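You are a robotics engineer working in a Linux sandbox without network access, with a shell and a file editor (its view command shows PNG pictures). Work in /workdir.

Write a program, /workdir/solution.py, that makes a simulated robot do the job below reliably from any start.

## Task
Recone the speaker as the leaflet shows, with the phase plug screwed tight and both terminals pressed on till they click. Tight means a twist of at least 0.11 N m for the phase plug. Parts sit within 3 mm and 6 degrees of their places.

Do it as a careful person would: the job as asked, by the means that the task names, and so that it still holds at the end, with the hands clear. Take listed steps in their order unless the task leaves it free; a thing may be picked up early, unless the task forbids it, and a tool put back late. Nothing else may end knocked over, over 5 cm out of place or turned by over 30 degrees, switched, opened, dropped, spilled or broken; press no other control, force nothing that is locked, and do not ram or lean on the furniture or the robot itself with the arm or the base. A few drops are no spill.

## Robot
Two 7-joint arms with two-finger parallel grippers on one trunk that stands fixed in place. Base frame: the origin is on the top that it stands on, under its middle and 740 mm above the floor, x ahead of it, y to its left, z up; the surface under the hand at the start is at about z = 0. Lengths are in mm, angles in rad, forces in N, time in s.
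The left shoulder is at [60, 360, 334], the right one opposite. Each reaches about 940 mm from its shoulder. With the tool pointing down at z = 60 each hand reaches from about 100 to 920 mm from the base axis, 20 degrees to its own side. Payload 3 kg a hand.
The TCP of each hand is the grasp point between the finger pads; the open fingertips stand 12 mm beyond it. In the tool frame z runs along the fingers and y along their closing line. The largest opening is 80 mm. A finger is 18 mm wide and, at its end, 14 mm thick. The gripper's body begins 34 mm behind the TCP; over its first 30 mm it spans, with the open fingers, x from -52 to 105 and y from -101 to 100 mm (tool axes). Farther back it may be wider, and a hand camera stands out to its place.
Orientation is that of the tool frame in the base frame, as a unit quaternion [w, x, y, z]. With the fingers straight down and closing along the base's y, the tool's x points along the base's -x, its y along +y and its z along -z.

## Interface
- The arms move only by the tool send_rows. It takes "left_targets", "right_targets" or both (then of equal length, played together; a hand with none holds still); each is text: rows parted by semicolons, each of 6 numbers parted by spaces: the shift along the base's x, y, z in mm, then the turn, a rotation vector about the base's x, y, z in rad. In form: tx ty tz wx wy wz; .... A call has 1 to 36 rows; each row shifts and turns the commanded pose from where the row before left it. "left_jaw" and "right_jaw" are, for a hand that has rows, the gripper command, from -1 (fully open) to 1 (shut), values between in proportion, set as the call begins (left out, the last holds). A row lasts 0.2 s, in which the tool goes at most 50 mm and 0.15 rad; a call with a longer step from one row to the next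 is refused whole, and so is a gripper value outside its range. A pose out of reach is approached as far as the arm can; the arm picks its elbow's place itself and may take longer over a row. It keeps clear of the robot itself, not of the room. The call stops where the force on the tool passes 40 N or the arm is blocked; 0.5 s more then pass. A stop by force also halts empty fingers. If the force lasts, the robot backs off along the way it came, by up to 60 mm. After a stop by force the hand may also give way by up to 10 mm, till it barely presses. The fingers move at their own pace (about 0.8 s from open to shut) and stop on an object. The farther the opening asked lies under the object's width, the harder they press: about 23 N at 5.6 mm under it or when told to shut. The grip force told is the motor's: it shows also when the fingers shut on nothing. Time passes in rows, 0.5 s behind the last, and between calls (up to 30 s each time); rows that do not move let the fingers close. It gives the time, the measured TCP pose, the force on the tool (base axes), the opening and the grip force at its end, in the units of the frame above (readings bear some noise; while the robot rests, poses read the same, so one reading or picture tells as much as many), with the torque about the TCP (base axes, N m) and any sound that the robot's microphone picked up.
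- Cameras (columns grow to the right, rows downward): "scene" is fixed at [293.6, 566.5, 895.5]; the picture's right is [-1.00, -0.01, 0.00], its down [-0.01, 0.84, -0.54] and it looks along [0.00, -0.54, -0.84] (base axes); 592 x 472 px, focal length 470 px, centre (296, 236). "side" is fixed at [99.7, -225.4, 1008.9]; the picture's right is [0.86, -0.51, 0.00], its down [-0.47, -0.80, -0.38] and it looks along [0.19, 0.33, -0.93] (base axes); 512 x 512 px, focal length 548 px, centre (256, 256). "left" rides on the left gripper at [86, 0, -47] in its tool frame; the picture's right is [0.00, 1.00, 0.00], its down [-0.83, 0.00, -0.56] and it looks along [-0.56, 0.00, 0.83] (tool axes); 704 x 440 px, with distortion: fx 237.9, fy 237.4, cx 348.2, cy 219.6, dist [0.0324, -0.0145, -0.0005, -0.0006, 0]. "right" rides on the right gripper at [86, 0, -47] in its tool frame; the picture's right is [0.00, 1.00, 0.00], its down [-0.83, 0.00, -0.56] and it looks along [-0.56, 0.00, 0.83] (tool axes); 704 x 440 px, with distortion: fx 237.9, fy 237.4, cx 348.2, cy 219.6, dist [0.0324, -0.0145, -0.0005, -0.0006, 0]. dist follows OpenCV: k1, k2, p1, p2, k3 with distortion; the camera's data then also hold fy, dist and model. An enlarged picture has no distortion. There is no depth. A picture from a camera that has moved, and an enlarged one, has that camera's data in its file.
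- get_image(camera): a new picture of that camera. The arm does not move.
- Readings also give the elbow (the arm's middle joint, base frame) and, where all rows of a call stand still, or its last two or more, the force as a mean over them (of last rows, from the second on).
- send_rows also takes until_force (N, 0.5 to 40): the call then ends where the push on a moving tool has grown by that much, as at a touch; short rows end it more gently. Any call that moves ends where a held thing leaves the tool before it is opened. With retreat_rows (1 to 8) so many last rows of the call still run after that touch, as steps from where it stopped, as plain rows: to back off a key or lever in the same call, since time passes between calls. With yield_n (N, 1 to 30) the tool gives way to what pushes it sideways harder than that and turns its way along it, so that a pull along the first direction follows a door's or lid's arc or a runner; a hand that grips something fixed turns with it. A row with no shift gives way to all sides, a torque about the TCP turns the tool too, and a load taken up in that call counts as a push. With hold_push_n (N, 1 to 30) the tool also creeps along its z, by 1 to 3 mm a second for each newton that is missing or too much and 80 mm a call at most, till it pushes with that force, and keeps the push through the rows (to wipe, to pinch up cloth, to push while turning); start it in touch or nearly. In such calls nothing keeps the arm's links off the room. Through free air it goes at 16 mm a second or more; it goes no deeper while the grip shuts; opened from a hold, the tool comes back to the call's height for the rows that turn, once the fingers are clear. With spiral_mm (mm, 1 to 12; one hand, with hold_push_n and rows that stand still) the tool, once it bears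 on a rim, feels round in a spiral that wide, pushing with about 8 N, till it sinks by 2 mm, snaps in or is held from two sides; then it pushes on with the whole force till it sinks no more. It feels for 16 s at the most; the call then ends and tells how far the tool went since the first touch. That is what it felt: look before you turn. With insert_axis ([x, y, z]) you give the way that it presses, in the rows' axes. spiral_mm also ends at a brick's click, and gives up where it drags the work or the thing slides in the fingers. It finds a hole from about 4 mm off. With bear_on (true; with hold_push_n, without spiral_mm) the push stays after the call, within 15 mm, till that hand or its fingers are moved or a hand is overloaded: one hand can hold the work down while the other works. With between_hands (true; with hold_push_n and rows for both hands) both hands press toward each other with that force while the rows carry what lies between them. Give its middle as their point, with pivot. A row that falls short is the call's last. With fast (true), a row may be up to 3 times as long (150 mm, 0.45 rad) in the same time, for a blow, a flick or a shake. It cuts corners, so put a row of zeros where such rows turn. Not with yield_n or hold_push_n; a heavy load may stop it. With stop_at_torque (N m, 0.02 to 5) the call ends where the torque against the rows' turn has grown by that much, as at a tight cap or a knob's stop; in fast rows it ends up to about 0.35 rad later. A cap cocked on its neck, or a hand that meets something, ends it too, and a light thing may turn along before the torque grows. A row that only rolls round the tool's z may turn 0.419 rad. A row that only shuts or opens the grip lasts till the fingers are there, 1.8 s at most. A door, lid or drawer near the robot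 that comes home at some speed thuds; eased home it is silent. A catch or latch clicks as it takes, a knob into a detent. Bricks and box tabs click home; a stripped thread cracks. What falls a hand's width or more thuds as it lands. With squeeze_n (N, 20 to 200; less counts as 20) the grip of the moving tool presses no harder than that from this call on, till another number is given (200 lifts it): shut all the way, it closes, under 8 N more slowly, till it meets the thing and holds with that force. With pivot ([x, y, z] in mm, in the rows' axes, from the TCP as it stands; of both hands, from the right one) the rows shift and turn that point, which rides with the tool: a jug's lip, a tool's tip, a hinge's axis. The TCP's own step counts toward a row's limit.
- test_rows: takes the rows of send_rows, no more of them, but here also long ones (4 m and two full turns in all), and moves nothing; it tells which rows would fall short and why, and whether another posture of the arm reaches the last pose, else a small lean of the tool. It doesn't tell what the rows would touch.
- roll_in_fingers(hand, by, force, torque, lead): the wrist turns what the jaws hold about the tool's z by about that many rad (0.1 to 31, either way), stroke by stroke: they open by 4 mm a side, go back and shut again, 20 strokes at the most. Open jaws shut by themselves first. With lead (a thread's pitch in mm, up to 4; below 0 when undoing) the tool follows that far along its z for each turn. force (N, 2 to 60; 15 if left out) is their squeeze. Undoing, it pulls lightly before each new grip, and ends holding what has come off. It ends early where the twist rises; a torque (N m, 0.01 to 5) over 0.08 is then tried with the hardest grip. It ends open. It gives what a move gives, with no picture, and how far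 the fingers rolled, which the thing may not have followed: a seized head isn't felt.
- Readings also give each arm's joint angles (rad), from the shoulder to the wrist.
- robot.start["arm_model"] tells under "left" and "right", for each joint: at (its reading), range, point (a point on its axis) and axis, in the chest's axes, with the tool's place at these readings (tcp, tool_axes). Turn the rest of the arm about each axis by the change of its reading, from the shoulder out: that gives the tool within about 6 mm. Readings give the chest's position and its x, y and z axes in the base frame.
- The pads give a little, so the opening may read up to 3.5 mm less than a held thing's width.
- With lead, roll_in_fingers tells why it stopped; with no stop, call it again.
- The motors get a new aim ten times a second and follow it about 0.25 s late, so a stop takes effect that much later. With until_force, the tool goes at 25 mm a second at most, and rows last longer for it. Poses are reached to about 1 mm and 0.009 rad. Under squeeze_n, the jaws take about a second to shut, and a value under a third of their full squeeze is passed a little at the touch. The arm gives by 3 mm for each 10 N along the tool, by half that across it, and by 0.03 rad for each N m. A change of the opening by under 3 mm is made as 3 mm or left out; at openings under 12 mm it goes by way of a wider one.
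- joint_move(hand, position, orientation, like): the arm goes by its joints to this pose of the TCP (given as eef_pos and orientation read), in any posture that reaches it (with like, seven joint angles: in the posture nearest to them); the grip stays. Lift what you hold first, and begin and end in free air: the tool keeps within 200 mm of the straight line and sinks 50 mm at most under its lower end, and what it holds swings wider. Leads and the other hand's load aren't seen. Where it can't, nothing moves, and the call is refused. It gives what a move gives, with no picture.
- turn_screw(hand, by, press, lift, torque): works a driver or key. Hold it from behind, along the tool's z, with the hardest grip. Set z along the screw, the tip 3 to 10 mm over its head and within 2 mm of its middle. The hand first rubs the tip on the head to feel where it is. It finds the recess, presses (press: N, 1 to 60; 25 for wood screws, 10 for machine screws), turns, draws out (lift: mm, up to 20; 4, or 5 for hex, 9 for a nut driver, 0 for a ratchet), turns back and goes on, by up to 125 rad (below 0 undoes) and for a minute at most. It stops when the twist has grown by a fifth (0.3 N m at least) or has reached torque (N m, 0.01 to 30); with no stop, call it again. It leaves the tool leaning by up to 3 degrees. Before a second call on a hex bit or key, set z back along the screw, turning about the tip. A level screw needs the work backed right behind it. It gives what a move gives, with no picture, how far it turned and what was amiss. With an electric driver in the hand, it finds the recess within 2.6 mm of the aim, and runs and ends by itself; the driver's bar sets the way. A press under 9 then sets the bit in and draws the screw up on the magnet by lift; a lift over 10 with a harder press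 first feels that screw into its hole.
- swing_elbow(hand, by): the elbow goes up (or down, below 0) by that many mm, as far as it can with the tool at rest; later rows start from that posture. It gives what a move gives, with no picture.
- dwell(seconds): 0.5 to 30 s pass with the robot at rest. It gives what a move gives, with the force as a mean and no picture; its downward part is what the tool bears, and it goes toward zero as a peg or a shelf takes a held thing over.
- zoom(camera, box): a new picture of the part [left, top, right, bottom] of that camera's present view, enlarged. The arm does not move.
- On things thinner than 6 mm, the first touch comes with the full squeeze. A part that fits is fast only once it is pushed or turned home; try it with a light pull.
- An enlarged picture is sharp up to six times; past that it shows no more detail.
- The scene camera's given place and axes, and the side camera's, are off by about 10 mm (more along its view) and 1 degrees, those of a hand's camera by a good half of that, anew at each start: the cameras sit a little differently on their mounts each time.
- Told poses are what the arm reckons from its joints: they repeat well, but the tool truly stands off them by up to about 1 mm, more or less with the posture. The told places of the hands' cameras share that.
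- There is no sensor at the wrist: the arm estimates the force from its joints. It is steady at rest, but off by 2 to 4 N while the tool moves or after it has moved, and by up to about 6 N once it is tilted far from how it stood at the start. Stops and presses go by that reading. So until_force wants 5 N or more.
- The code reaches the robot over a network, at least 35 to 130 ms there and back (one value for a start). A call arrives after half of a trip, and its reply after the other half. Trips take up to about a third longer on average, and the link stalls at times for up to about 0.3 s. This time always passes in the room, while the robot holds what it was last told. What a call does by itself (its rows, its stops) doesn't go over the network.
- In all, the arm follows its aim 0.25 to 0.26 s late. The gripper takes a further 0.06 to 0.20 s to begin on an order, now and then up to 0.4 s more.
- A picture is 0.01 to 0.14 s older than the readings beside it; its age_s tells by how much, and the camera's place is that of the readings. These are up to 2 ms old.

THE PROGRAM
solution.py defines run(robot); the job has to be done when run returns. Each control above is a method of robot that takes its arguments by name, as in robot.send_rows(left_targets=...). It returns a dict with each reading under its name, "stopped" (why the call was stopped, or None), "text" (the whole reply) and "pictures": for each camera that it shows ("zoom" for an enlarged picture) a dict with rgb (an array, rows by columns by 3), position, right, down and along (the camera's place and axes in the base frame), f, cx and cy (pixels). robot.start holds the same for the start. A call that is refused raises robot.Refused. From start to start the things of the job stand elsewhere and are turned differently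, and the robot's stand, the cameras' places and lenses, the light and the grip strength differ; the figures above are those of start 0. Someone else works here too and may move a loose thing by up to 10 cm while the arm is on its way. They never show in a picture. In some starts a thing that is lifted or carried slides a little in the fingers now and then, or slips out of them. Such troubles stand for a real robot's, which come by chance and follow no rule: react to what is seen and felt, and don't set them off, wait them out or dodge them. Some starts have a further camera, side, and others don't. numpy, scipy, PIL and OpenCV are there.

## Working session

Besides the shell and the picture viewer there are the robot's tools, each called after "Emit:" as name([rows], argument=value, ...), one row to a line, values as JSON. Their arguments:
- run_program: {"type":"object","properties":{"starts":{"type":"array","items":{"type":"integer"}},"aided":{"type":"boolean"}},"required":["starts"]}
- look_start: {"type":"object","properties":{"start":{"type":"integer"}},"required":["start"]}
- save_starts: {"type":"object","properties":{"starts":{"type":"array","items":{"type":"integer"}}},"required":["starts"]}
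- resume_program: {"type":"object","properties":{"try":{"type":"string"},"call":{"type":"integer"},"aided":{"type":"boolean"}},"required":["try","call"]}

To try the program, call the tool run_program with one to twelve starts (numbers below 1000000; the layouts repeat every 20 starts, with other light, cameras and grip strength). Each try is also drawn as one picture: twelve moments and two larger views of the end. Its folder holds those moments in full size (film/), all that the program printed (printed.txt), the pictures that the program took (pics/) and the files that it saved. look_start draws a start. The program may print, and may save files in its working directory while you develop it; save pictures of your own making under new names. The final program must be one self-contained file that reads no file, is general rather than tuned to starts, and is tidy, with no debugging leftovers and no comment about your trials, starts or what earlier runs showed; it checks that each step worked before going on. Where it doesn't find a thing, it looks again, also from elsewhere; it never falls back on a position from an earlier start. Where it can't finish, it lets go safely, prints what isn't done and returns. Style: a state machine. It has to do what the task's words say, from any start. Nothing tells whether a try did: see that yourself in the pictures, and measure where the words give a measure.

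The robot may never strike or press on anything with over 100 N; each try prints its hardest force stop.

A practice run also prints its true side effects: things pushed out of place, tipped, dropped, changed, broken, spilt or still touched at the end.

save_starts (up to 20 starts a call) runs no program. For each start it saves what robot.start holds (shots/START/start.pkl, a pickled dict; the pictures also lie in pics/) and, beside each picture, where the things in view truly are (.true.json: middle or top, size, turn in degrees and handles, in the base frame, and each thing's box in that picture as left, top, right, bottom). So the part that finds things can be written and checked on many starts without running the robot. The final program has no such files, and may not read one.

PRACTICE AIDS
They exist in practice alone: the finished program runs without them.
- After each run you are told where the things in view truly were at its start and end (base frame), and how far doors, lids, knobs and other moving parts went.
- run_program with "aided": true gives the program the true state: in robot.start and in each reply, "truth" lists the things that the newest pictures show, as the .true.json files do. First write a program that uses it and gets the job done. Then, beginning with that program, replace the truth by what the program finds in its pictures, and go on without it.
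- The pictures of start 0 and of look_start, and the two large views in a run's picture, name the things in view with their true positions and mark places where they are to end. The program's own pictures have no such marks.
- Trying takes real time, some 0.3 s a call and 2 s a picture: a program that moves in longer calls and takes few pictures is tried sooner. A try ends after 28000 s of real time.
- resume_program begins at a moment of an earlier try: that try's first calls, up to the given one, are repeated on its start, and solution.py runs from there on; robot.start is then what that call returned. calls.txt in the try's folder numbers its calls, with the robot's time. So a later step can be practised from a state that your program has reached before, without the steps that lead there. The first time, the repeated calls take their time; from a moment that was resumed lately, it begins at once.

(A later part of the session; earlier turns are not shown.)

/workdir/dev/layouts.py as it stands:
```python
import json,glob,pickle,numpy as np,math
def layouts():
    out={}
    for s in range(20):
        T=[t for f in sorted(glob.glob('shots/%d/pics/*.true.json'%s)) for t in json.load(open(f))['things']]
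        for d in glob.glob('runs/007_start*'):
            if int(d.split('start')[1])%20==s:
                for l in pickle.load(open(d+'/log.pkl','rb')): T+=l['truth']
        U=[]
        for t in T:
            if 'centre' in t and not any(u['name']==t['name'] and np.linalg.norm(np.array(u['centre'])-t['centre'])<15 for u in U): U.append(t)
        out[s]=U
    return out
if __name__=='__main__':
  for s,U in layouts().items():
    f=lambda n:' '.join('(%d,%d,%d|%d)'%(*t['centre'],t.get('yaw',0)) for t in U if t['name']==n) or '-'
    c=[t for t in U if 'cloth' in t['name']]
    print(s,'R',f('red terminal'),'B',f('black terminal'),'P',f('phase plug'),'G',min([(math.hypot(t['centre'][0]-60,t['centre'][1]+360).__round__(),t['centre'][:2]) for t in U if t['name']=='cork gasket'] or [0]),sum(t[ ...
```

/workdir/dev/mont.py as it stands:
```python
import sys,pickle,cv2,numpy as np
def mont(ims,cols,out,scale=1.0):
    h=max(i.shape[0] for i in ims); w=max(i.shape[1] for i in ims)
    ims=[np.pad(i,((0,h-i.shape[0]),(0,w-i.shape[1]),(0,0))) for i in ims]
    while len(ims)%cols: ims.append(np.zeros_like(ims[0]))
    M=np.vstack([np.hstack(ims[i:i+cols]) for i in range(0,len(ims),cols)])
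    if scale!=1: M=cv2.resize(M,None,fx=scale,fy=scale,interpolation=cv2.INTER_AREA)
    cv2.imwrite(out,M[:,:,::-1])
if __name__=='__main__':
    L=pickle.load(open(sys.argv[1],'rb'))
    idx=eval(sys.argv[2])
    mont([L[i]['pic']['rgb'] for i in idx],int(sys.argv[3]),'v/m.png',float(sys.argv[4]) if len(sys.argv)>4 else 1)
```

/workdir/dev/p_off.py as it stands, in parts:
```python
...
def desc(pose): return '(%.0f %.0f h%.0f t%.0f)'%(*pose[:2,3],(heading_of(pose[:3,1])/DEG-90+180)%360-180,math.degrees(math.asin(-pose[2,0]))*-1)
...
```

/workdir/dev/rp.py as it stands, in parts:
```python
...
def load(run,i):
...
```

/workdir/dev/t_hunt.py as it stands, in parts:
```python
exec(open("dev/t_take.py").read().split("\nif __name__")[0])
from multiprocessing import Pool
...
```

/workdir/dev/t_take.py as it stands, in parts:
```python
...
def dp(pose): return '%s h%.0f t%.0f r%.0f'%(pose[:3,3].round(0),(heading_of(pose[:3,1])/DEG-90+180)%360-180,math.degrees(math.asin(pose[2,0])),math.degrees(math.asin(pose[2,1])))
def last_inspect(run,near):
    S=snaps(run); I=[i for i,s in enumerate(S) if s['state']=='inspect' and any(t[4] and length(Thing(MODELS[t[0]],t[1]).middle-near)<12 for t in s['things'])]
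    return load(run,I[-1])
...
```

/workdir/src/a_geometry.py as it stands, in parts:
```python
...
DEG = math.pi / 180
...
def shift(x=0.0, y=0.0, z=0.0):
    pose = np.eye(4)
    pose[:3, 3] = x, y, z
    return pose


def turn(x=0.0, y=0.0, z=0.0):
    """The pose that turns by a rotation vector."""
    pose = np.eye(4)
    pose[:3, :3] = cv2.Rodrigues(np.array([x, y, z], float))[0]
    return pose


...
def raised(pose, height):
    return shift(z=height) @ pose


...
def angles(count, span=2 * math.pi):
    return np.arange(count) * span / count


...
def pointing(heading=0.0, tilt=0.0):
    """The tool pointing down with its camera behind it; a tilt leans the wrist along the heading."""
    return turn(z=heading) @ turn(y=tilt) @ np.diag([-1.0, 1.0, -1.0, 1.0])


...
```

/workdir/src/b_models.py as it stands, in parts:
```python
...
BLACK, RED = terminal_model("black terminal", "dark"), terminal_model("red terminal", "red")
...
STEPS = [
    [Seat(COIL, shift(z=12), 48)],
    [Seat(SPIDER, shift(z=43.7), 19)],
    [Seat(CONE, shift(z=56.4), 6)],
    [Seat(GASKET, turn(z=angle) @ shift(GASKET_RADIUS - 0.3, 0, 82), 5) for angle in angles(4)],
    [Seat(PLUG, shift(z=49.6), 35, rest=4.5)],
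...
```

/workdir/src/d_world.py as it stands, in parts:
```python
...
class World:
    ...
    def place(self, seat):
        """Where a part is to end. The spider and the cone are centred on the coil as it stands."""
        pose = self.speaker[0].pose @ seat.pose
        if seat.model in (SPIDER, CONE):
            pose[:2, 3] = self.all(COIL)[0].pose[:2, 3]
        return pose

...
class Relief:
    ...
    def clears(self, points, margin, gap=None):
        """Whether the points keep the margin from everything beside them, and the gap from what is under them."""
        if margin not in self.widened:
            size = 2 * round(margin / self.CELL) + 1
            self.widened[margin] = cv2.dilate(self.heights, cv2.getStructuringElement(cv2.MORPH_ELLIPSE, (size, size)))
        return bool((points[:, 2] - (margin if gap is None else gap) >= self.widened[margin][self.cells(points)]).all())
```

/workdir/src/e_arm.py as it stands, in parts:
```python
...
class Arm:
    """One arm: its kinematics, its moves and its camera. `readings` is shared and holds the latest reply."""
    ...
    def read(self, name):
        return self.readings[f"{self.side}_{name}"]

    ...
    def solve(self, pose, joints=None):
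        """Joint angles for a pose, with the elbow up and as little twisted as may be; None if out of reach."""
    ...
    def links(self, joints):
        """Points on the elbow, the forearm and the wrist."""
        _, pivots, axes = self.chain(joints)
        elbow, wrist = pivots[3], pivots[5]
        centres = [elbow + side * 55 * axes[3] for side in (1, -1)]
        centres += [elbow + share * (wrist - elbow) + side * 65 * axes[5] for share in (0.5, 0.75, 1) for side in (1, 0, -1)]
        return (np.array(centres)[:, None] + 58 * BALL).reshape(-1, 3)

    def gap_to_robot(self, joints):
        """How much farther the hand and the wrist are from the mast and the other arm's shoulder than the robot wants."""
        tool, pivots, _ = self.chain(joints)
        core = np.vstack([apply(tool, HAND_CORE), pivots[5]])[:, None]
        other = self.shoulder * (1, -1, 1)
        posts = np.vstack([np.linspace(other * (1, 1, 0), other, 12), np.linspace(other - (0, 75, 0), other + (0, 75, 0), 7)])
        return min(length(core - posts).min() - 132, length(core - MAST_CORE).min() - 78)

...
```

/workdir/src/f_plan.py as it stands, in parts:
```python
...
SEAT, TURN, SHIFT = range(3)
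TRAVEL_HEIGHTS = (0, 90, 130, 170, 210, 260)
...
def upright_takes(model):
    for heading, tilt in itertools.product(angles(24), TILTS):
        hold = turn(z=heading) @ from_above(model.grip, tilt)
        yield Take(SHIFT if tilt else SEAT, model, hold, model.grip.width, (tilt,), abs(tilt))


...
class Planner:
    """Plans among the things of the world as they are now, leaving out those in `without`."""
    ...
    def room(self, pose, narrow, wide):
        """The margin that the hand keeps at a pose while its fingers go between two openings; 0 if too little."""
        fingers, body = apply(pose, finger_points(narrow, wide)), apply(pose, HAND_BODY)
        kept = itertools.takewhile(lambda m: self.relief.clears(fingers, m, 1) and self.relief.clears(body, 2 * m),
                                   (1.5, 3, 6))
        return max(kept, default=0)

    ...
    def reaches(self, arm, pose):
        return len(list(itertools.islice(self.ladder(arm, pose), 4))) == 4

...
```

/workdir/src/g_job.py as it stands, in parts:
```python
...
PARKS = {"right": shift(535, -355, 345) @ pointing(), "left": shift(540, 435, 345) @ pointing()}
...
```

```bash
cd /workdir; cat src/f_plan.py
```

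```text
# ---------------------------------------------------------------------------------------------
# Planning: where to look from, how to take a thing, where to put it, and by which way
# ---------------------------------------------------------------------------------------------

SEAT, TURN, SHIFT = range(3)
TRAVEL_HEIGHTS = (0, 90, 130, 170, 210, 260)
TRAVEL_MARGIN = 21
TILTS = np.radians([0, 20, -20, 35, -30, 48])
JOINT_LEVERS = np.array([500, 200, 100, 150, 100, 150, 260])
SET_DOWN_AREA = (200, -330), (470, 430)


@dataclass
class Take:
    """A way to take a thing: to seat it, to turn it by a quarter, or to shift it to where it can be taken better.

    `hold` is the tool's pose in the thing's frame, which shutting the fingers changes by `straighten`.
    The thing is set down with the tool at one of `end_tilts`, and rolled sideways by `end_roll`.
    """
    purpose: int
    model: Model
    hold: np.ndarray
    width: float
    end_tilts: tuple = ()
    cost: float = 0.0
    straighten: np.ndarray = field(default_factory=lambda: np.eye(4))
    end_roll: float = 0.0
    arm: Arm = None
    opening: float = 0.0

    @property
    def release(self):
        return min(80, self.width + self.model.grip.release - self.model.grip.width)


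def tip_depth(tilt):
    """How far under the tool's point the fingers reach at this tilt."""
    return FINGERTIP * math.cos(tilt) + PAD_HALF_WIDTH * abs(math.sin(tilt))


def quarter_turn(tilt, quarter=90 * DEG):
    """The tilts at which to set down a cylinder; it drops by the last few degrees of the turn itself."""
    return tuple(tilt - math.copysign(quarter - left * DEG, tilt) for left in (0, 6, 12))


def from_above(grip, tilt):
    return shift(-grip.ahead, 0, grip.height + tip_depth(tilt) - FINGERTIP) @ pointing(0, tilt)


def upright_takes(model):
    for heading, tilt in itertools.product(angles(24), TILTS):
        hold = turn(z=heading) @ from_above(model.grip, tilt)
        yield Take(SHIFT if tilt else SEAT, model, hold, model.grip.width, (tilt,), abs(tilt))


def gasket_takes(thing):
    """A gasket is taken across its width. To shift it, the fingers may also take it higher up, or come askew and
    turn it as they shut. One that stands on edge is taken by its faces, and leant over as it is set down."""
    side = max((0, 90 * DEG, 180 * DEG, -90 * DEG), key=lambda angle: (thing.pose @ turn(y=angle))[2, 2])
    on_edge = abs(side) == 90 * DEG
    for aside, way, tilt, askew, higher in itertools.product(
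            np.radians([0, 15, -15, 28, -28, 36, -36]), (1, -1), TILTS, np.radians([0, 30, -30, 55, -55]), (0, 2.5)):
        spot = shift(-GASKET_RADIUS) @ turn(z=aside) @ shift(GASKET_RADIUS, 0, 6) @ turn(y=side) @ turn(z=way * 90 * DEG)
        hold = spot @ turn(z=askew) @ shift(z=higher - 6) @ from_above(GASKET.grip, tilt)
        width = (GASKET.grip.width + 2 * PAD_HALF_WIDTH * abs(math.sin(askew))) / math.cos(askew)
        purpose = SHIFT if tilt or askew or higher or on_edge or abs(aside) > 30 * DEG else SEAT
        yield Take(purpose, GASKET, hold, width, (tilt,), 11 * abs(aside) + abs(tilt) + 6 * abs(askew) + 3 * higher,
                   spot @ turn(z=-askew) @ invert(spot), 35 * DEG * on_edge)


def upside_down_takes(thing):
    model = thing.model
    for heading, tilt in itertools.product(angles(12), np.radians([48, -30])):
        aside = math.copysign(max(0, tip_depth(tilt) + 2 - model.radius), tilt)
        pose = thing.flipped().pose @ turn(z=heading) @ shift(aside, 0, max(17, 0.55 * model.height)) @ pointing(0, tilt)
        yield Take(TURN, model, invert(thing.pose) @ pose, model.grip.width, quarter_turn(tilt))


def over_lying(thing, along, facing, tilt, lowest, aside=0):
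    """The hold that has the tool over a lying cylinder's axis, with the fingertips no lower than `lowest`."""
    x, y, z = apply(thing.pose, (0, 0, along))
    pose = shift(x, y, max(z, lowest + tip_depth(tilt))) @ turn(z=heading_of(thing.pose[:3, 2]) + facing)
    return invert(thing.pose) @ pose @ shift(aside) @ pointing(0, tilt)


def standing_up_takes(thing, floor):
    model = thing.model
    for tilt, share in itertools.product(np.radians([48, 42, 36, -30, -24]), (0.55, 0.68)):
        hold = over_lying(thing, max(17, share * model.height), math.pi * (tilt < 0), tilt, floor + 2)
        yield Take(TURN, model, hold, model.grip.width, quarter_turn(tilt, lean(thing.pose)), 3 * share - abs(tilt))


def shifting_takes(thing, floor):
    """A lying cylinder is best shifted by its sides or its ends; if need be askew, or higher up, as over a tray's rim."""
    model, axis = thing.model, thing.middle[2]
    for facing, tilt, aside, lowest in itertools.product(
            angles(16), TILTS, (0, 5, -5), (floor + 2, axis - 2.7, axis + 2.3)):
        sin, cos = abs(math.sin(facing)), abs(math.cos(facing))
        by_ends, askew = cos < 0.1, min(sin, cos) > 0.1
        deep_enough = lowest < axis or by_ends and model is not PLUG
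        if deep_enough and not (askew and sin > 0.5 and model.height > 30):
            width = model.height if by_ends else model.grip.width * cos + sin * min(model.height, 24)
            cost = abs(tilt) + abs(aside) / 6 + (lowest - floor) / 6 + 4 * askew + by_ends * model.height / 30
            yield Take(SHIFT, model, over_lying(thing, model.height / 2, facing, tilt, lowest, aside), width, (tilt,), cost)


def stretch(arm, pose):
    """A rough cost of a place: least at middle reach."""
    return ((arm.distance_to(pose[:3, 3]) - 520) / 170) ** 2


def strain(arm, pose):
    """A rough cost of a pose: least at middle reach, with the hand turned the way that the arm points."""
    bearing = heading_of(pose[:3, 3] - arm.shoulder) + 90 * DEG
    return stretch(arm, pose) + 0.3 * math.remainder(heading_of(pose[:3, 1]) - bearing, 2 * math.pi) ** 2


class Planner:
    """Plans among the things of the world as they are now, leaving out those in `without`."""

    def __init__(self, arms, world, *without):
        self.arms, self.world, self.without = arms, world, without
        self.relief, self.surroundings = Relief(world, *without), Relief(world, *without, *FIXTURES)

    def room(self, pose, narrow, wide):
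        """The margin that the hand keeps at a pose while its fingers go between two openings; 0 if too little."""
        fingers, body = apply(pose, finger_points(narrow, wide)), apply(pose, HAND_BODY)
        kept = itertools.takewhile(lambda m: self.relief.clears(fingers, m, 1) and self.relief.clears(body, 2 * m),
                                   (1.5, 3, 6))
        return max(kept, default=0)

    def allows(self, arm, joints, margin):
        return joints is not None and arm.gap_to_robot(joints) > margin - 9 and self.surroundings.clears(arm.links(joints), margin)

    def ladder(self, arm, pose, joints=None):
        """The pose, raised to one travelling height after another as far as the arm can, with its joint angles."""
        margin = 12 if joints is None else 1.5
        for height in TRAVEL_HEIGHTS:
            rung = raised(pose, max(0, height - pose[2, 3]))
            joints = arm.solve(rung, joints)
            if not self.allows(arm, joints, margin):
                return
            yield rung, joints

    def reaches(self, arm, pose):
        return len(list(itertools.islice(self.ladder(arm, pose), 4))) == 4

    def routes(self, arm, goal, load):
        """Clear ways to the goal, the lowest first. Each has three legs: up, across and down.

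        On the way across, the tool turns as an even move of the joints would turn it, and goes
        either straight or round the shoulder.
        """
        starts = list(self.ladder(arm, arm.aim, arm.joints)) or [(arm.aim, arm.joints)]
        ends = list(self.ladder(arm, goal))
        opening = round(arm.read("opening"))
        hand = np.vstack([HAND_BODY, finger_points(opening, opening), load])

        def is_clear(pose, near):
            leaving = abs(near - first) @ JOINT_LEVERS < 75
            return (self.relief.clears(apply(pose, hand), 12 if leaving else TRAVEL_MARGIN)
                    and self.allows(arm, arm.solve(pose, near), 1.5 if leaving else 6))

        heights = None
        for level in range(len(TRAVEL_HEIGHTS) if ends else 0):
            (start, first), (end, last) = starts[:level + 1][-1], ends[:level + 1][-1]
            if heights != (start[2, 3], end[2, 3]):
                heights = start[2, 3], end[2, 3]
                path = np.linspace(first, last, int(abs(last - first) @ JOINT_LEVERS / 36) + 2)
                arc = [arm.chain(joints)[0] for joints in path]
                line = np.linspace(start[:3, 3], end[:3, 3], len(path))
                for across in ([shift(*point - pose[:3, 3]) @ pose for point, pose in zip(line, arc)], arc):
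                    if all(map(is_clear, across, path)):
                        yield [start], [*across[1:-1], end], [goal]

    def view(self, arm, point, heading, elevation, distance):
        """The pose from which the arm's camera looks at a point; None if the arm cannot go there."""
        pose = pointing(heading, elevation - math.asin(arm.eye[2, 2]))
        eye = pose @ arm.eye
        pose = shift(*point - distance * eye[:3, 2] - eye[:3, 3]) @ pose
        hand = apply(pose, np.vstack([HAND_BODY, finger_points(80, 80)]))
        return pose if self.relief.clears(hand, TRAVEL_MARGIN) and self.reaches(arm, pose) else None

    def views(self, thing, arms, wanted):
        """Arms and poses from which to see a thing well, the best first. A lying cylinder is seen along its axis."""
        def cost(option):
            arm, heading, (elevation, distance) = option
            across = math.sin(heading - heading_of(axis)) ** 2 * (abs(axis[2]) < 0.5)
            return strain(arm, shift(*thing.middle) @ pointing(heading)) + 6 * across + abs(distance - wanted) / 30

        axis, others = thing.pose[:3, 2], self.world.others(thing)
        stands = [(58 * DEG, 190), (50 * DEG, 215), (70 * DEG, 230), (58 * DEG, 270), (85 * DEG, 290), (45 * DEG, 330)]
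        for arm, heading, stand in sorted(itertools.product(arms, angles(18), stands), key=cost):
            pose = self.view(arm, thing.middle, heading, *stand)
            if pose is not None:
                eye = (pose @ arm.eye)[:3, 3]
                if thing in self.world.speaker or np.any([t.hides(thing.points, eye) for t in others], 0).mean() < 0.4:
                    yield arm, pose

    def takes(self, thing, seats):
        """The ways to take a thing after which it can also be put somewhere, the best first."""
        model, upward, floor = thing.model, thing.pose[2, 2], self.world.floor(thing.middle)
        seats = [seat for seat in seats if seat.model is model]
        if model is GASKET:
            ways = gasket_takes(thing)
        elif upward > 0.8 or not model.rolls:
            ways = upright_takes(model)
        elif upward < -0.8:
            ways = upside_down_takes(thing)
        else:
            ways = itertools.chain(standing_up_takes(thing, floor), shifting_takes(thing, floor))
        for _, alike in itertools.groupby(sorted(ways, key=lambda way: way.purpose), lambda way: way.purpose):
            options = []
            for way in alike:
                pose, wide = thing.pose @ way.hold, min(80, way.width + model.grip.approach - model.grip.width)
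                for opening, penalty in ((wide, 0), (way.release, 1), (way.width + 5, 3)):
                    room = self.room(pose, way.width, opening)
                    for arm in self.arms * bool(room):
                        at_seat = stretch(arm, self.world.place(seats[0])) * (way.purpose == SEAT)
                        cost = way.cost + penalty + 6 / room + strain(arm, pose) + at_seat
                        options.append(replace(way, arm=arm, opening=opening, cost=cost))
                    if room >= 3:
                        break
            for take in sorted(options, key=lambda option: option.cost):
                if self.reaches(take.arm, thing.pose @ take.hold):
                    ends = self.seatings(take, seats) if take.purpose == SEAT else self.set_downs(take, thing.middle)
                    if next(ends, None) is not None:
                        yield take

    def is_vacant(self, seat):
        middle = Thing(seat.model, self.world.place(seat)).middle
        return all(length(thing.middle - middle) > 25 for thing in self.world.loose(seat.model) if thing not in self.without)

    def seatings(self, take, seats):
        """The seats that a take allows, each with a turn of the part about its axis, the best first."""
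        options = []
        for seat, spin in itertools.product(seats, [0] if take.model.yaws else angles(36)):
            pose = self.world.place(seat) @ turn(z=spin) @ take.hold
            room = seat.model is take.model and self.is_vacant(seat) and self.room(pose, take.release, take.release)
            if room:
                mouth = raised(self.world.place(seat), seat.entry)[None, :3, 3]
                eye = (raised(pose, seat.entry) @ take.arm.eye)[:3, 3]
                hidden = any(thing.hides(mouth, eye)[0] for thing in self.world.speaker)
                options.append((3 / room + 3 * hidden + strain(take.arm, pose), seat, spin, pose))
        for _, seat, spin, pose in sorted(options, key=lambda option: option[0]):
            if self.reaches(take.arm, pose):
                yield seat, spin

    @cached_property
    def free_places(self):
        """Level places on the bench and in the trays, each with the radius that is free around it."""
        places = grid(*SET_DOWN_AREA, 30).reshape(-1, 3)
        places[:, 2] = self.world.floor(places)
        level = self.relief.heights <= TRAY_FLOOR
        free = cv2.distanceTransform(level.astype(np.uint8), cv2.DIST_L2, 5) * Relief.CELL
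        return places, free[self.relief.cells(places)]

    def set_downs(self, take, origin):
        """Tool poses at which a take can set its thing down, in the open and in easy reach, the best first."""
        model, arm = take.model, take.arm
        places, free = self.free_places
        cost = (length(places - origin) / 300 + ((length((places - arm.shoulder)[:, :2]) - 520) / 130) ** 2
                - np.minimum(free, 80) / 25 - places[:, 2] / 3)
        cost[(free < model.reach + 15) | (length(places - origin) < 50 * (take.purpose == SHIFT))] = np.inf
        for place in places[np.argsort(cost)[:min(10, np.isfinite(cost).sum())]]:
            options = []
            for heading, (rank, tilt) in itertools.product(angles(12), enumerate(take.end_tilts)):
                pose = pointing(heading, tilt) @ turn(x=take.end_roll)
                thing = Thing(model, pose @ invert(take.hold))
                pose = shift(*place - (*thing.middle[:2], thing.points[:, 2].min())) @ pose
                room = self.room(pose, take.release, take.release)
                if room:
                    options.append((9 / room + rank / 2 + strain(arm, pose), pose))
            for _, pose in sorted(options, key=lambda option: option[0]):
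                if self.reaches(arm, pose) and self.can_go_on(Thing(model, pose @ invert(take.hold))):
                    yield pose

    def can_go_on(self, thing):
        """Whether a cylinder that is left lying like this can be stood up from there."""
        if abs(thing.pose[2, 2]) > 0.8 or not thing.model.rolls:
            return True
        turns = standing_up_takes(thing, self.world.floor(thing.middle))
        return any(self.room(thing.pose @ way.hold, way.width, way.model.grip.approach) >= 3
                   and any(self.reaches(arm, thing.pose @ way.hold) for arm in self.arms) for way in turns)
```

```bash
cd /workdir; cat dev/rp.py | head -50; grep -n "" runs/031_start416/dev.log | sed -n '/PICK t=4[0-9][0-9].*plug/,/INSPECT t=619/p' | cut -c1-260 | grep -v "pic " | head -40
```

```text
import sys,pickle,glob,time
sys.path.insert(0,'dev')
from mont import mont
exec(''.join(open(f).read() for f in sorted(glob.glob('src/*.py'))))
np.set_printoptions(precision=2,suppress=True,linewidth=220)
MODELS={m.name:m for m in [*PARTS,PEG,BASKET,LEAFLET,*TRAYS]}
_c={}
def snaps(run):
    d=glob.glob('runs/%s*'%run)[0]
    if d not in _c: _c[d]=pickle.load(open(d+'/snaps.pkl','rb'))
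    return _c[d]
def load(run,i):
    s=snaps(run)[i]; T=s['told']
    data=dict(right=T[:3,0],down=T[:3,1],along=T[:3,2],position=T[:3,3],f=s['focal'],cx=s['centre'][0]+.5,cy=s['centre'][1]+.5,rgb=cv2.imdecode(s['rgb'],1))
    pic=Picture(data,Camera(s['mount'].copy(),s['cast'],s['cal']),Thing(Model('fingers',finger_boxes(s['opening']-1,s['opening']+3)),s['tool']))
    w=World(); part=None
    for n,p,q,seated,cur in s['things']:
        if n in MODELS:
            t=Thing(MODELS[n],p.copy(),q); w.things.append(t)
            if seated:
                b=w.all(BASKET)[0]
                w.seated[min((x for st in STEPS for x in st if x.model is t.model),key=lambda x:length((b.pose@x.pose-p)[:3,3]))]=t
            if cur: part=t
    return pic,w,part,s
def draw(pic,things,others=(),im=None,k=1,col=(0,255,0)):
    im=cv2.resize(pic.rgb.astype(np.uint8),None,fx=k,fy=k,interpolation=cv2.INTER_CUBIC) if im is None else im
    for t in things:
        e=Edges(pic,[t],[o for o in list(others)+list(things) if o is not t],0)
        for u in e.pixels: cv2.circle(im,(int(round((u[0]+.5)*k-.5)),int(round((u[1]+.5)*k-.5))),1,col,-1)
    return im
def desc(t): return '%s%s z%s q%.2f'%(t.model.name[:7],t.middle.round(1),np.round(t.pose[:3,2]*100).astype(int),t.quality)
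def truth(s,t):
    T=[u for u in s['truth'] or [] if 'centre' in u and t.model.name in u['name']]
    return min(T,key=lambda u:length(t.middle-u['centre'])) if T else None
if __name__=='__main__':
    ims=[]
    for i in eval(sys.argv[2]):
        pic,w,part,s=load(sys.argv[1],i)
        im=draw(pic,w.things[3:]) if len(sys.argv)>5 else pic.rgb.astype(np.uint8)
        cv2.putText(im,'%d %s'%(i,s['state']),(5,25),0,0.9,(255,255,0),2); ims.append(im)
    mont(ims,int(sys.argv[3]),'v/m.png',float(sys.argv[4]))
263:PICK t=441 cpu=53 phase plug X right w25 o46
265:  sees True phase p[195.9 297.2  36.3] z[  0   0 100] q0.85 err[-1.1  1.2  0.3] tilt0
267:  hold True op 24.4 [ 6.6 -1.  19.5] lean 0.5 phase p[196.1 297.1  89.1] z[  1   1 100] q0.87 err[-0.9  1.1 -0.9] tilt1
268:SET_DOWN t=448 cpu=54 phase plug 
269:    ! send_rows (235.5 277.8 95.4 h86 t-14) F [2.2, -1.3, 0.9] op 24.4 None ["right hand out of reach, approached as far as the arm can: row 17 (row 17: the arm would meet the robot's body; short by 3.0 mm and 0.052 rad)"]
270:    no travel r (258.9 270.1 87.1 h60 t-20)
272:  hold True op 24.4 [ 6.1  0.  19.3] lean 5.8 phase p[235.7 276.6  75.2] z[ 0 10 99] q0.84 err[-0.3  1.6  0.2] tilt6
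274:  hold True op 24.4 [ 7.  -0.7 19.3] lean 0.8 phase p[259.2 269.9  66.7] z[  1   1 100] q0.91 err[-0.8  0.9 -0.3] tilt1
275:    ! send_rows (258.8 269.8 56.8 h150 t-20) F [1.4, -1.9, 1.9] op 24.4 stopped in row 11 (right hand): touch ["stopped in row 11 (right hand): the force on the tool changed by as much as was asked; the commanded pose now lies on the row's line, as far alo
276:RELEASE t=462 cpu=55 phase plug 
277:INSPECT t=466 cpu=55 phase plug 
280:  pin True phase p[259.2 269.9  36.3] z[  0   0 100] q0.79 err[-0.8  0.9  0.3] tilt0
281:APPROACH t=473 cpu=56 phase plug 
283:  speaker True [306.7  66.2   0.1] yaw 0.13 q0.51
284:PICK t=484 cpu=57 phase plug S right w25 o46
286:  sees True phase p[259.1 270.1  36.3] z[  0   0 100] q0.85 err[-0.9  1.1  0.3] tilt0
288:  sees True phase p[259.3 270.2  36.3] z[  0   0 100] q0.87 err[-0.7  1.2  0.3] tilt0
290:  hold True op 24.7 [-0.2  0.  18.6] lean 0.6 phase p[259.8 270.   88.8] z[  1   0 100] q0.80 err[-0.2  1.  -0.2] tilt1
291:CARRY t=491 cpu=58 phase plug 
292:ALIGN t=496 cpu=58 phase plug 
294:  hold True op 24.7 [-0.   0.4 19. ] lean 0.1 phase p[305.7  65.  133.2] z[  0   0 100] q0.81 err[-0.3  1.   0.2] tilt0
295:  speaker True [306.9  66.2   0.2] yaw 0.14 q0.75
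297:  hold True op 24.7 [ 0.1  0.3 19.2] lean 0.1 phase p[306.3  65.9 125. ] z[  0   0 100] q0.85 err[-0.7  0.9  0. ] tilt0
298:  speaker True [306.7  66.2   0.1] yaw 0.14 q0.75
299:  aligned [-0.  -0.3  1.   3.1 -0.4  5.1]
300:INSERT t=501 cpu=60 phase plug 
301:    ! send_rows (306.9 66.3 104.5 h60 t0) F [1.0, -1.4, 1.9] op 24.7 stopped in row 16 (right hand): touch ["stopped in row 16 (right hand): the force on the tool changed by as much as was asked; the commanded pose now lies on the row's line, as far along 
302:  left -0.3 F [1.0, -1.4, 1.9] off [0.1 0. ] False
303:SCREW t=505 cpu=60 phase plug 
304:    ! roll_in_fingers (306.4 65.4 100.3 h-41 t-1) F [1.7, 0.3, 1.6] op 39.8 None ['fingers rolled: 17.453', 'strokes: 7']
305:    ! roll_in_fingers (306.3 65.5 98.6 h101 t1) F [-0.5, -1.9, 1.9] op 39.3 the twist at the wrist rose to the torque asked for ['fingers rolled: 7.679', 'strokes: 5', 'stopped: the twist at the wrist rose to the torque asked for']
306:  left -6.2 F [-0.5, -1.9, 1.9] off [-0.5 -0.8] True
307:CHECK t=616 cpu=60 phase plug 
309:  speaker True [306.7  66.1  -0. ] yaw 0.12 q0.74
310:INSPECT t=619 cpu=61 black terminal 
```

```bash
cd /workdir; cat src/e_arm.py
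```

```text
# ---------------------------------------------------------------------------------------------
# The arms
# ---------------------------------------------------------------------------------------------

MOST_ROWS = 36
SHOULDER_TWISTS = {"right": 0.0, "left": 0.8}
FINGERTIP, PAD_HALF_WIDTH = 12.0, 9.0
HAND_BODY = np.vstack([
    Box((-18, -102, -110), (18, 102, -34)).surface(8),
    Box((-52, -16, -81), (-30, 16, -45)).surface(6),
    Box((-11.5, -13, -24), (11.5, 13, 0), shift(84.5, 0, -56.5) @ turn(y=-34 * DEG)).surface(6),
    Lathe([(0, -109), (45, -109), (48, -290), (0, -290)]).surface(14)])
HAND_CORE = [(0, 71, -52), (0, -71, -52), (67, 0, -60), (0, 45, -10), (0, -45, -10), (0, 0, -120), (0, 0, -210)]
MAST_CORE = np.linspace((-30, 0, 0), (-30, 0, 700), 30)
BALL = np.array([ray / length(ray) for ray in np.array(list(itertools.product((-1, 0, 1), repeat=3))) if ray.any()])


def finger_boxes(narrow, wide):
    """The space, in the tool's frame, that the fingers take up between two openings."""
    return [box for side in (1, -1) for box in (
        Box((-PAD_HALF_WIDTH, side * narrow / 2, -12), (PAD_HALF_WIDTH, side * (wide / 2 + 14), FINGERTIP)),
        Box((-10, side * (narrow / 2 + 2), -36), (10, side * (wide / 2 + 26), -12)))]


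@cache
def finger_points(narrow, wide):
    return np.vstack([box.surface(4) for box in finger_boxes(narrow, wide)])


class Arm:
    """One arm: its kinematics, its moves and its camera. `readings` is shared and holds the latest reply."""

    def __init__(self, robot, side, readings, park):
        self.robot, self.side, self.readings, self.park = robot, side, readings, park
        model = readings["arm_model"][side]
        chest = shift(*readings["chest position"])
        self.zero, self.limits = np.array(model["at"]), np.array(model["range"]) + (0.08, -0.08)
        self.pivots, self.axes = apply(chest, model["point"]), np.array(model["axis"], float)
        self.axes /= length(self.axes)[:, None]
        self.tool = chest @ shift(*model["tcp"])
        self.tool[:3, :3] = np.transpose(model["tool_axes"])
        self.shoulder = self.pivots[0]
        self.aim, self.clicked = self.pose, False
        self.camera = Camera()
        self.lens = readings["pictures"][side]
        self.eye = invert(self.pose) @ camera_pose(self.lens)

    def read(self, name):
        return self.readings[f"{self.side}_{name}"]

    @property
    def pose(self):
        return shift(*self.read("eef_pos")) @ from_quaternion(*self.read("orientation"))

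    @property
    def joints(self):
        return np.array(self.read("joint angles"), float)

    @property
    def parked(self):
        return length((self.pose - self.park)[:3, 3]) < 10

    def distance_to(self, point):
        return length((point - self.shoulder)[:2])

    def chain(self, joints):
        """The tool's pose, and a point and the direction of each joint's axis."""
        pose, pivots, axes = np.eye(4), [], []
        for pivot, axis, angle in zip(self.pivots, self.axes, joints - self.zero):
            pivots.append(apply(pose, pivot))
            axes.append(pose[:3, :3] @ axis)
            pose = pose @ turn(*axis * angle)
            pose[:3, 3] = pivots[-1] - pose[:3, :3] @ pivot
        return pose @ self.tool, np.array(pivots), np.array(axes)

    def solve(self, pose, joints=None):
        """Joint angles for a pose, with the elbow up and as little twisted as may be; None if out of reach."""
        if joints is None:
            sign, bearing = np.sign(self.axes[0, 2]), heading_of(pose[:3, 3] - self.shoulder)
            roll, middle = sign * (bearing - heading_of(pose[:3, 1]) + 90 * DEG), self.limits[6].mean()
            joints = np.array([sign * bearing, 0.4, 0, 2.2, 0, 1.3, middle + math.remainder(roll - middle, 2 * math.pi)])
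        weights = np.array([1, 1, 0.2, 1, 1, 1, 1])
        for _ in range(25):
            tool, pivots, axes = self.chain(joints)
            error = difference(tool, pose) / (300, 300, 300, 1, 1, 1)
            if abs(error).max() < 1e-3:
                return joints
            slopes = np.c_[np.cross(axes, tool[:3, 3] - pivots) / 300, axes].T * weights
            step = weights * (slopes.T @ np.linalg.solve(slopes @ slopes.T + 1e-3 * np.eye(6), error))
            joints = np.clip(joints + step / max(1, abs(step).max() / 0.5), *self.limits.T)
        return None

    def links(self, joints):
        """Points on the elbow, the forearm and the wrist."""
        _, pivots, axes = self.chain(joints)
        elbow, wrist = pivots[3], pivots[5]
        centres = [elbow + side * 55 * axes[3] for side in (1, -1)]
        centres += [elbow + share * (wrist - elbow) + side * 65 * axes[5] for share in (0.5, 0.75, 1) for side in (1, 0, -1)]
        return (np.array(centres)[:, None] + 58 * BALL).reshape(-1, 3)

    def gap_to_robot(self, joints):
        """How much farther the hand and the wrist are from the mast and the other arm's shoulder than the robot wants."""
        tool, pivots, _ = self.chain(joints)
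        core = np.vstack([apply(tool, HAND_CORE), pivots[5]])[:, None]
        other = self.shoulder * (1, -1, 1)
        posts = np.vstack([np.linspace(other * (1, 1, 0), other, 12), np.linspace(other - (0, 75, 0), other + (0, 75, 0), 7)])
        return min(length(core - posts).min() - 132, length(core - MAST_CORE).min() - 78)

    def call(self, control, **arguments):
        reply = getattr(self.robot, control)(**arguments)
        self.readings.update(reply)
        self.clicked |= "heard: snap" in reply["text"]
        return reply

    def steps(self, poses, pace, turn_pace=0.13):
        """Rows that lead from the commanded pose through the poses, `pace` mm a row at the most."""
        rows = []
        for step in map(difference, [self.aim, *poses], poses):
            count = int(max(length(step[:3]) / pace, length(step[3:]) / turn_pace)) + 1
            rows += [step / count] * count
        return rows

    def targets(self, rows):
        return {f"{self.side}_targets": "; ".join(" ".join(f"{value:.5f}" for value in row) for row in rows)}

    def can_follow(self, legs):
        """Whether the robot finds the way through these lists of poses in reach and clear of itself."""
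        poses = [pose for leg in legs for pose in leg[::-(len(leg) // 24 + 1)][::-1]]
        rows = self.steps(poses, math.inf, math.inf)
        try:
            return "every row is in reach" in self.robot.test_rows(**self.targets(rows))["text"]
        except self.robot.Refused:
            return False

    def move(self, *poses, pace=40, **options):
        """Go through the poses, and tell whether the tool got to the last one unhindered."""
        goal, rows = poses[-1], self.steps(poses, pace)
        way = (goal - self.aim)[:3, 3]
        for first in range(0, len(rows), MOST_ROWS):
            reply = self.call("send_rows", **self.targets(rows[first:first + MOST_ROWS]), **options)
            if "as much as was asked" in reply["text"]:
                self.aim = shift(*way * ((self.pose - goal)[:3, 3] @ way) / (way @ way)) @ goal
                return False
            if reply["stopped"]:
                break
        arrived = not reply["stopped"] and length((self.pose - goal)[:3, 3]) < 12
        self.aim = goal if arrived else self.pose
        return arrived

    def rise(self, height, **options):
        return self.move(raised(self.aim, height), **options)

    def steer(self, goal, pace=4):
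        """Make the short move that takes the measured pose, and not just the commanded one, to the goal."""
        return self.move(goal @ invert(self.pose) @ self.aim, pace=pace, until_force=8)

    def unwind(self):
        """Go to the parking pose by the joints, in a plain posture with the shoulder's housing turned away."""
        like = self.solve(self.park) + SHOULDER_TWISTS[self.side] * np.array([1, 0, -1, 0, 0, 0, 0])
        try:
            self.call("joint_move", hand=self.side, position=self.park[:3, 3].tolist(),
                      orientation=to_quaternion(self.park), like=like.tolist())
        except self.robot.Refused:
            pass
        self.aim = self.pose

    def grip(self, opening):
        if abs(opening - self.read("opening")) > 2:
            self.call("send_rows", **self.targets([np.zeros(6)]), **{f"{self.side}_jaw": 1 - opening / 40})

    def look(self, point=None, size=None):
        """A picture that is `size` high at the point, or else of the camera's whole view."""
        frame = np.array(np.shape(self.lens["rgb"])[1::-1])
        centre = half = frame / 2
        if point is not None:
            seen = apply(invert(self.pose @ self.eye @ self.camera.mount), point)
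            scale = self.lens["f"] / max(seen[2], 1)
            half = half * np.clip(size * scale / frame[1], 1 / 6, 1)
            centre = np.clip(seen[:2] * scale + (self.lens["cx"], self.lens["cy"]), half, frame - half)
        reply = self.call("zoom", camera=self.side, box=np.r_[centre - half, centre + half].astype(int).tolist())
        opening = self.read("opening")
        fingers = Thing(Model("fingers", finger_boxes(opening - 1, opening + 3)), self.pose)
        return Picture(reply["pictures"]["zoom"], self.camera, fingers)
```

```bash
cd /workdir; cat > dev/t416.py <<'E'
exec(open("dev/t_take.py").read().split("\nif __name__")[0])
run='031_start416'
pic,w,part,s=last_inspect(run,(288,-154,15))
st=pickle.load(open('shots/16/start.pkl','rb'))
arms=[Arm(None,x,st,PARKS[x]) for x in('right','left')]
print(desc(part),[desc(t) for t in w.things[3:]])
pl=Planner(arms,w,part); seat=[x for st_ in STEPS for x in st_ if x.model is BLACK][0]
print(w.place(seat)[:3,3])
way=[x for x in upright_takes(BLACK) if x.purpose==SEAT][0]
for arm in arms:
    take=replace(way,arm=arm)
    for spin in angles(36):
        pose=w.place(seat)@turn(z=spin)@take.hold
        r=pl.room(pose,take.release,take.release)
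        if r:
            out=[]; j=None
            for h in TRAVEL_HEIGHTS[:4]:
                rung=raised(pose,max(0,h-pose[2,3])); j=arm.solve(rung,j)
                if j is None: out.append(None); break
                L=arm.links(j); 
                out.append((round(arm.gap_to_robot(j)),pl.surroundings.clears(L,12),pl.surroundings.clears(L,1.5)))
            print(arm.side,dp(pose),r,out)
for arm in arms:
    print(arm.side,[(dp(part.pose@x.hold).split('h')[1][:4],pl.room(part.pose@x.hold,15,30),pl.reaches(arm,part.pose@x.hold)) for x in upright_takes(BLACK) if x.purpose==SEAT][::3])
E
python3 dev/t416.py; grep -n "Grip\|Seat(" src/b_models.py
```

```text
black t[ 291.5 -158.1   14.9] z[  0   0 100] q0.62 ['basket[306.7  66.1  42.7] z[  0   0 100] q0.74', 'leaflet[459.8  74.2 131.9] z[  0   0 100] q0.68', 'cream t[ 294.5 -179.     6.5] z[  0   0 100] q0.44', 'green t[286.5 314.5   6.5] z[  0   0 100] q0.71', 'spider[307.3  65.1  50.1] z[  0   0 100] q0.00', 'phase p[306.7  66.1  81.1] z[  0   0 100] q0.85', 'cone[306.9  65.6  70.8] z[  0   0 100] q0.86', 'black t[ 291.5 -158.1   14.9] z[  0   0 100] q0.62', 'voice c[307.1  66.5  36.8] z[  0   0 100] q0.00', 'gasket[388.9  64.2  87.5] z[  0   0 100] q0.85', 'gasket[307.1 -16.   87.7] z[  0   0 100] q0.73', 'gasket[225.2  65.3  87.7] z[  0   0 100] q0.74', 'gasket[306.1 147.7  87.5] z[  0   0 100] q0.80', 'red ter[202.1 -94.7  12.4] z[-20 -98   0] q0.68', 'peg[344.7 278.1  11. ] z[  0   0 100] q0.00']
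[195.66  85.83  34.17]
right [193.  86.  54.] h0 t-0 r0 1.5 [(100, True, True), (100, True, True), (100, True, True), (84, True, True)]
right [193.  87.  54.] h-20 t-0 r0 1.5 [(116, True, True), (109, True, True), (106, True, True), (84, True, True)]
right [193.  86.  54.] h-10 t-0 r0 1.5 [(107, True, True), (107, True, True), (107, True, True), (92, True, True)]
left [193.  86.  54.] h0 t-0 r0 1.5 [None]
left [193.  87.  54.] h-20 t-0 r0 1.5 [None]
left [193.  86.  54.] h-10 t-0 r0 1.5 [None]
right [('0 t0', 6, False), ('45 t', 6, False), ('90 t', 6, False), ('135 ', 6, False), ('-180', 6, False), ('-135', 6, False), ('-90 ', 6, False), ('-45 ', 6, False)]
left [('0 t0', 6, True), ('45 t', 6, True), ('90 t', 6, True), ('135 ', 6, True), ('-180', 6, True), ('-135', 6, True), ('-90 ', 6, True), ('-45 ', 6, True)]
8:class Grip:
28:    grip: Grip = None
134:    return Model(name, [body], colour, grip=Grip(20, 15, 30, 24, ahead=3), rolls=True, roughness=0.35)
158:             "warm", 2.5, grip=Grip(47, 32, 56, 42), rolls=True)
161:               "warm", 4, grip=Grip(17.5, 40, 60, 50))
165:             margin=6, grip=Grip(33.5, 48, 64, 58), marks=[("dark", [SURROUND])])
170:], "warm", yaws=360 * DEG, stock=4, grip=Grip(18.5, 10.5, 27, 19))
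173:             grip=Grip(50, 25, 46, 39), rolls=True)
193:    [Seat(COIL, shift(z=12), 48)],
194:    [Seat(SPIDER, shift(z=43.7), 19)],
195:    [Seat(CONE, shift(z=56.4), 6)],
196:    [Seat(GASKET, turn(z=angle) @ shift(GASKET_RADIUS - 0.3, 0, 82), 5) for angle in angles(4)],
197:    [Seat(PLUG, shift(z=49.6), 35, rest=4.5)],
198:    [Seat(BLACK, BLACK_PIN, 11, rest=1), Seat(RED, RED_PIN, 11, rest=1)],
```

```bash
cd /workdir; cat >> dev/t416.py <<'E'
w2=World(); pl=Planner(arms,w2)
for arm in arms:
  for b in (-30,0,30,60,80):
    bb=b*DEG*(1 if arm.side=='right' else -1)
    ok=[d for d in range(280,900,10) if any(pl.reaches(arm,shift(*(arm.shoulder[:2]+d*np.array([math.cos(bb),math.sin(bb)])),28)@pointing(h)) for h in (bb,bb+1.5,bb-1.5))]
    print(arm.side,b,ok[:1],ok[-1:])
E
python3 dev/t416.py | tail -10; grep -n "TRAY_FLOOR =" src/*; grep -n "seats" src/*.py dev/hooks.py dev/p_off.py
```

```text
right -30 [] []
right 0 [330] [620]
right 30 [330] [670]
right 60 [330] [800]
right 80 [330] [560]
left -30 [] []
left 0 [330] [620]
left 30 [330] [670]
left 60 [330] [800]
left 80 [330] [560]
src/f_plan.py:202:    def takes(self, thing, seats):
src/f_plan.py:205:        seats = [seat for seat in seats if seat.model is model]
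src/f_plan.py:221:                        at_seat = stretch(arm, self.world.place(seats[0])) * (way.purpose == SEAT)
src/f_plan.py:228:                    ends = self.seatings(take, seats) if take.purpose == SEAT else self.set_downs(take, thing.middle)
src/f_plan.py:236:    def seatings(self, take, seats):
src/f_plan.py:237:        """The seats that a take allows, each with a turn of the part about its axis, the best first."""
src/f_plan.py:239:        for seat, spin in itertools.product(seats, [0] if take.model.yaws else angles(36)):
src/g_job.py:24:        self.seats, self.grasps, self.tries = [], defaultdict(list), Counter()
src/g_job.py:47:        needed = Counter(seat.model for seat in self.seats)
src/g_job.py:168:        self.seats, self.take, self.first_hold = next(filter(None, empty), []), None, None
src/g_job.py:169:        if not self.seats:
src/g_job.py:176:        parts = [part for seat in self.seats for part in self.world.loose(seat.model)]
src/g_job.py:222:        """Bring an open hand over the part. The cone and the plug hide their seats, so their hand looks there first."""
src/g_job.py:224:        takes = itertools.filterfalse(self.was_tried, self.planner(part).takes(part, self.seats))
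src/g_job.py:285:        for self.seat, self.spin in itertools.islice(self.planner(self.part).seatings(self.take, self.seats), 12):
dev/p_off.py:31:        seats=list(step); stuck=[]
dev/p_off.py:32:        while seats:
dev/p_off.py:33:            T=[t for m in {x.model for x in seats} for t in w.loose(m) if t not in stuck]
dev/p_off.py:37:            k=next(pl.takes(t,seats),None)
dev/p_off.py:42:                seat,spin=next(pl.seatings(k,seats)); t.pose=w.place(seat); w.seated[seat]=t; seats.remove(seat)
```

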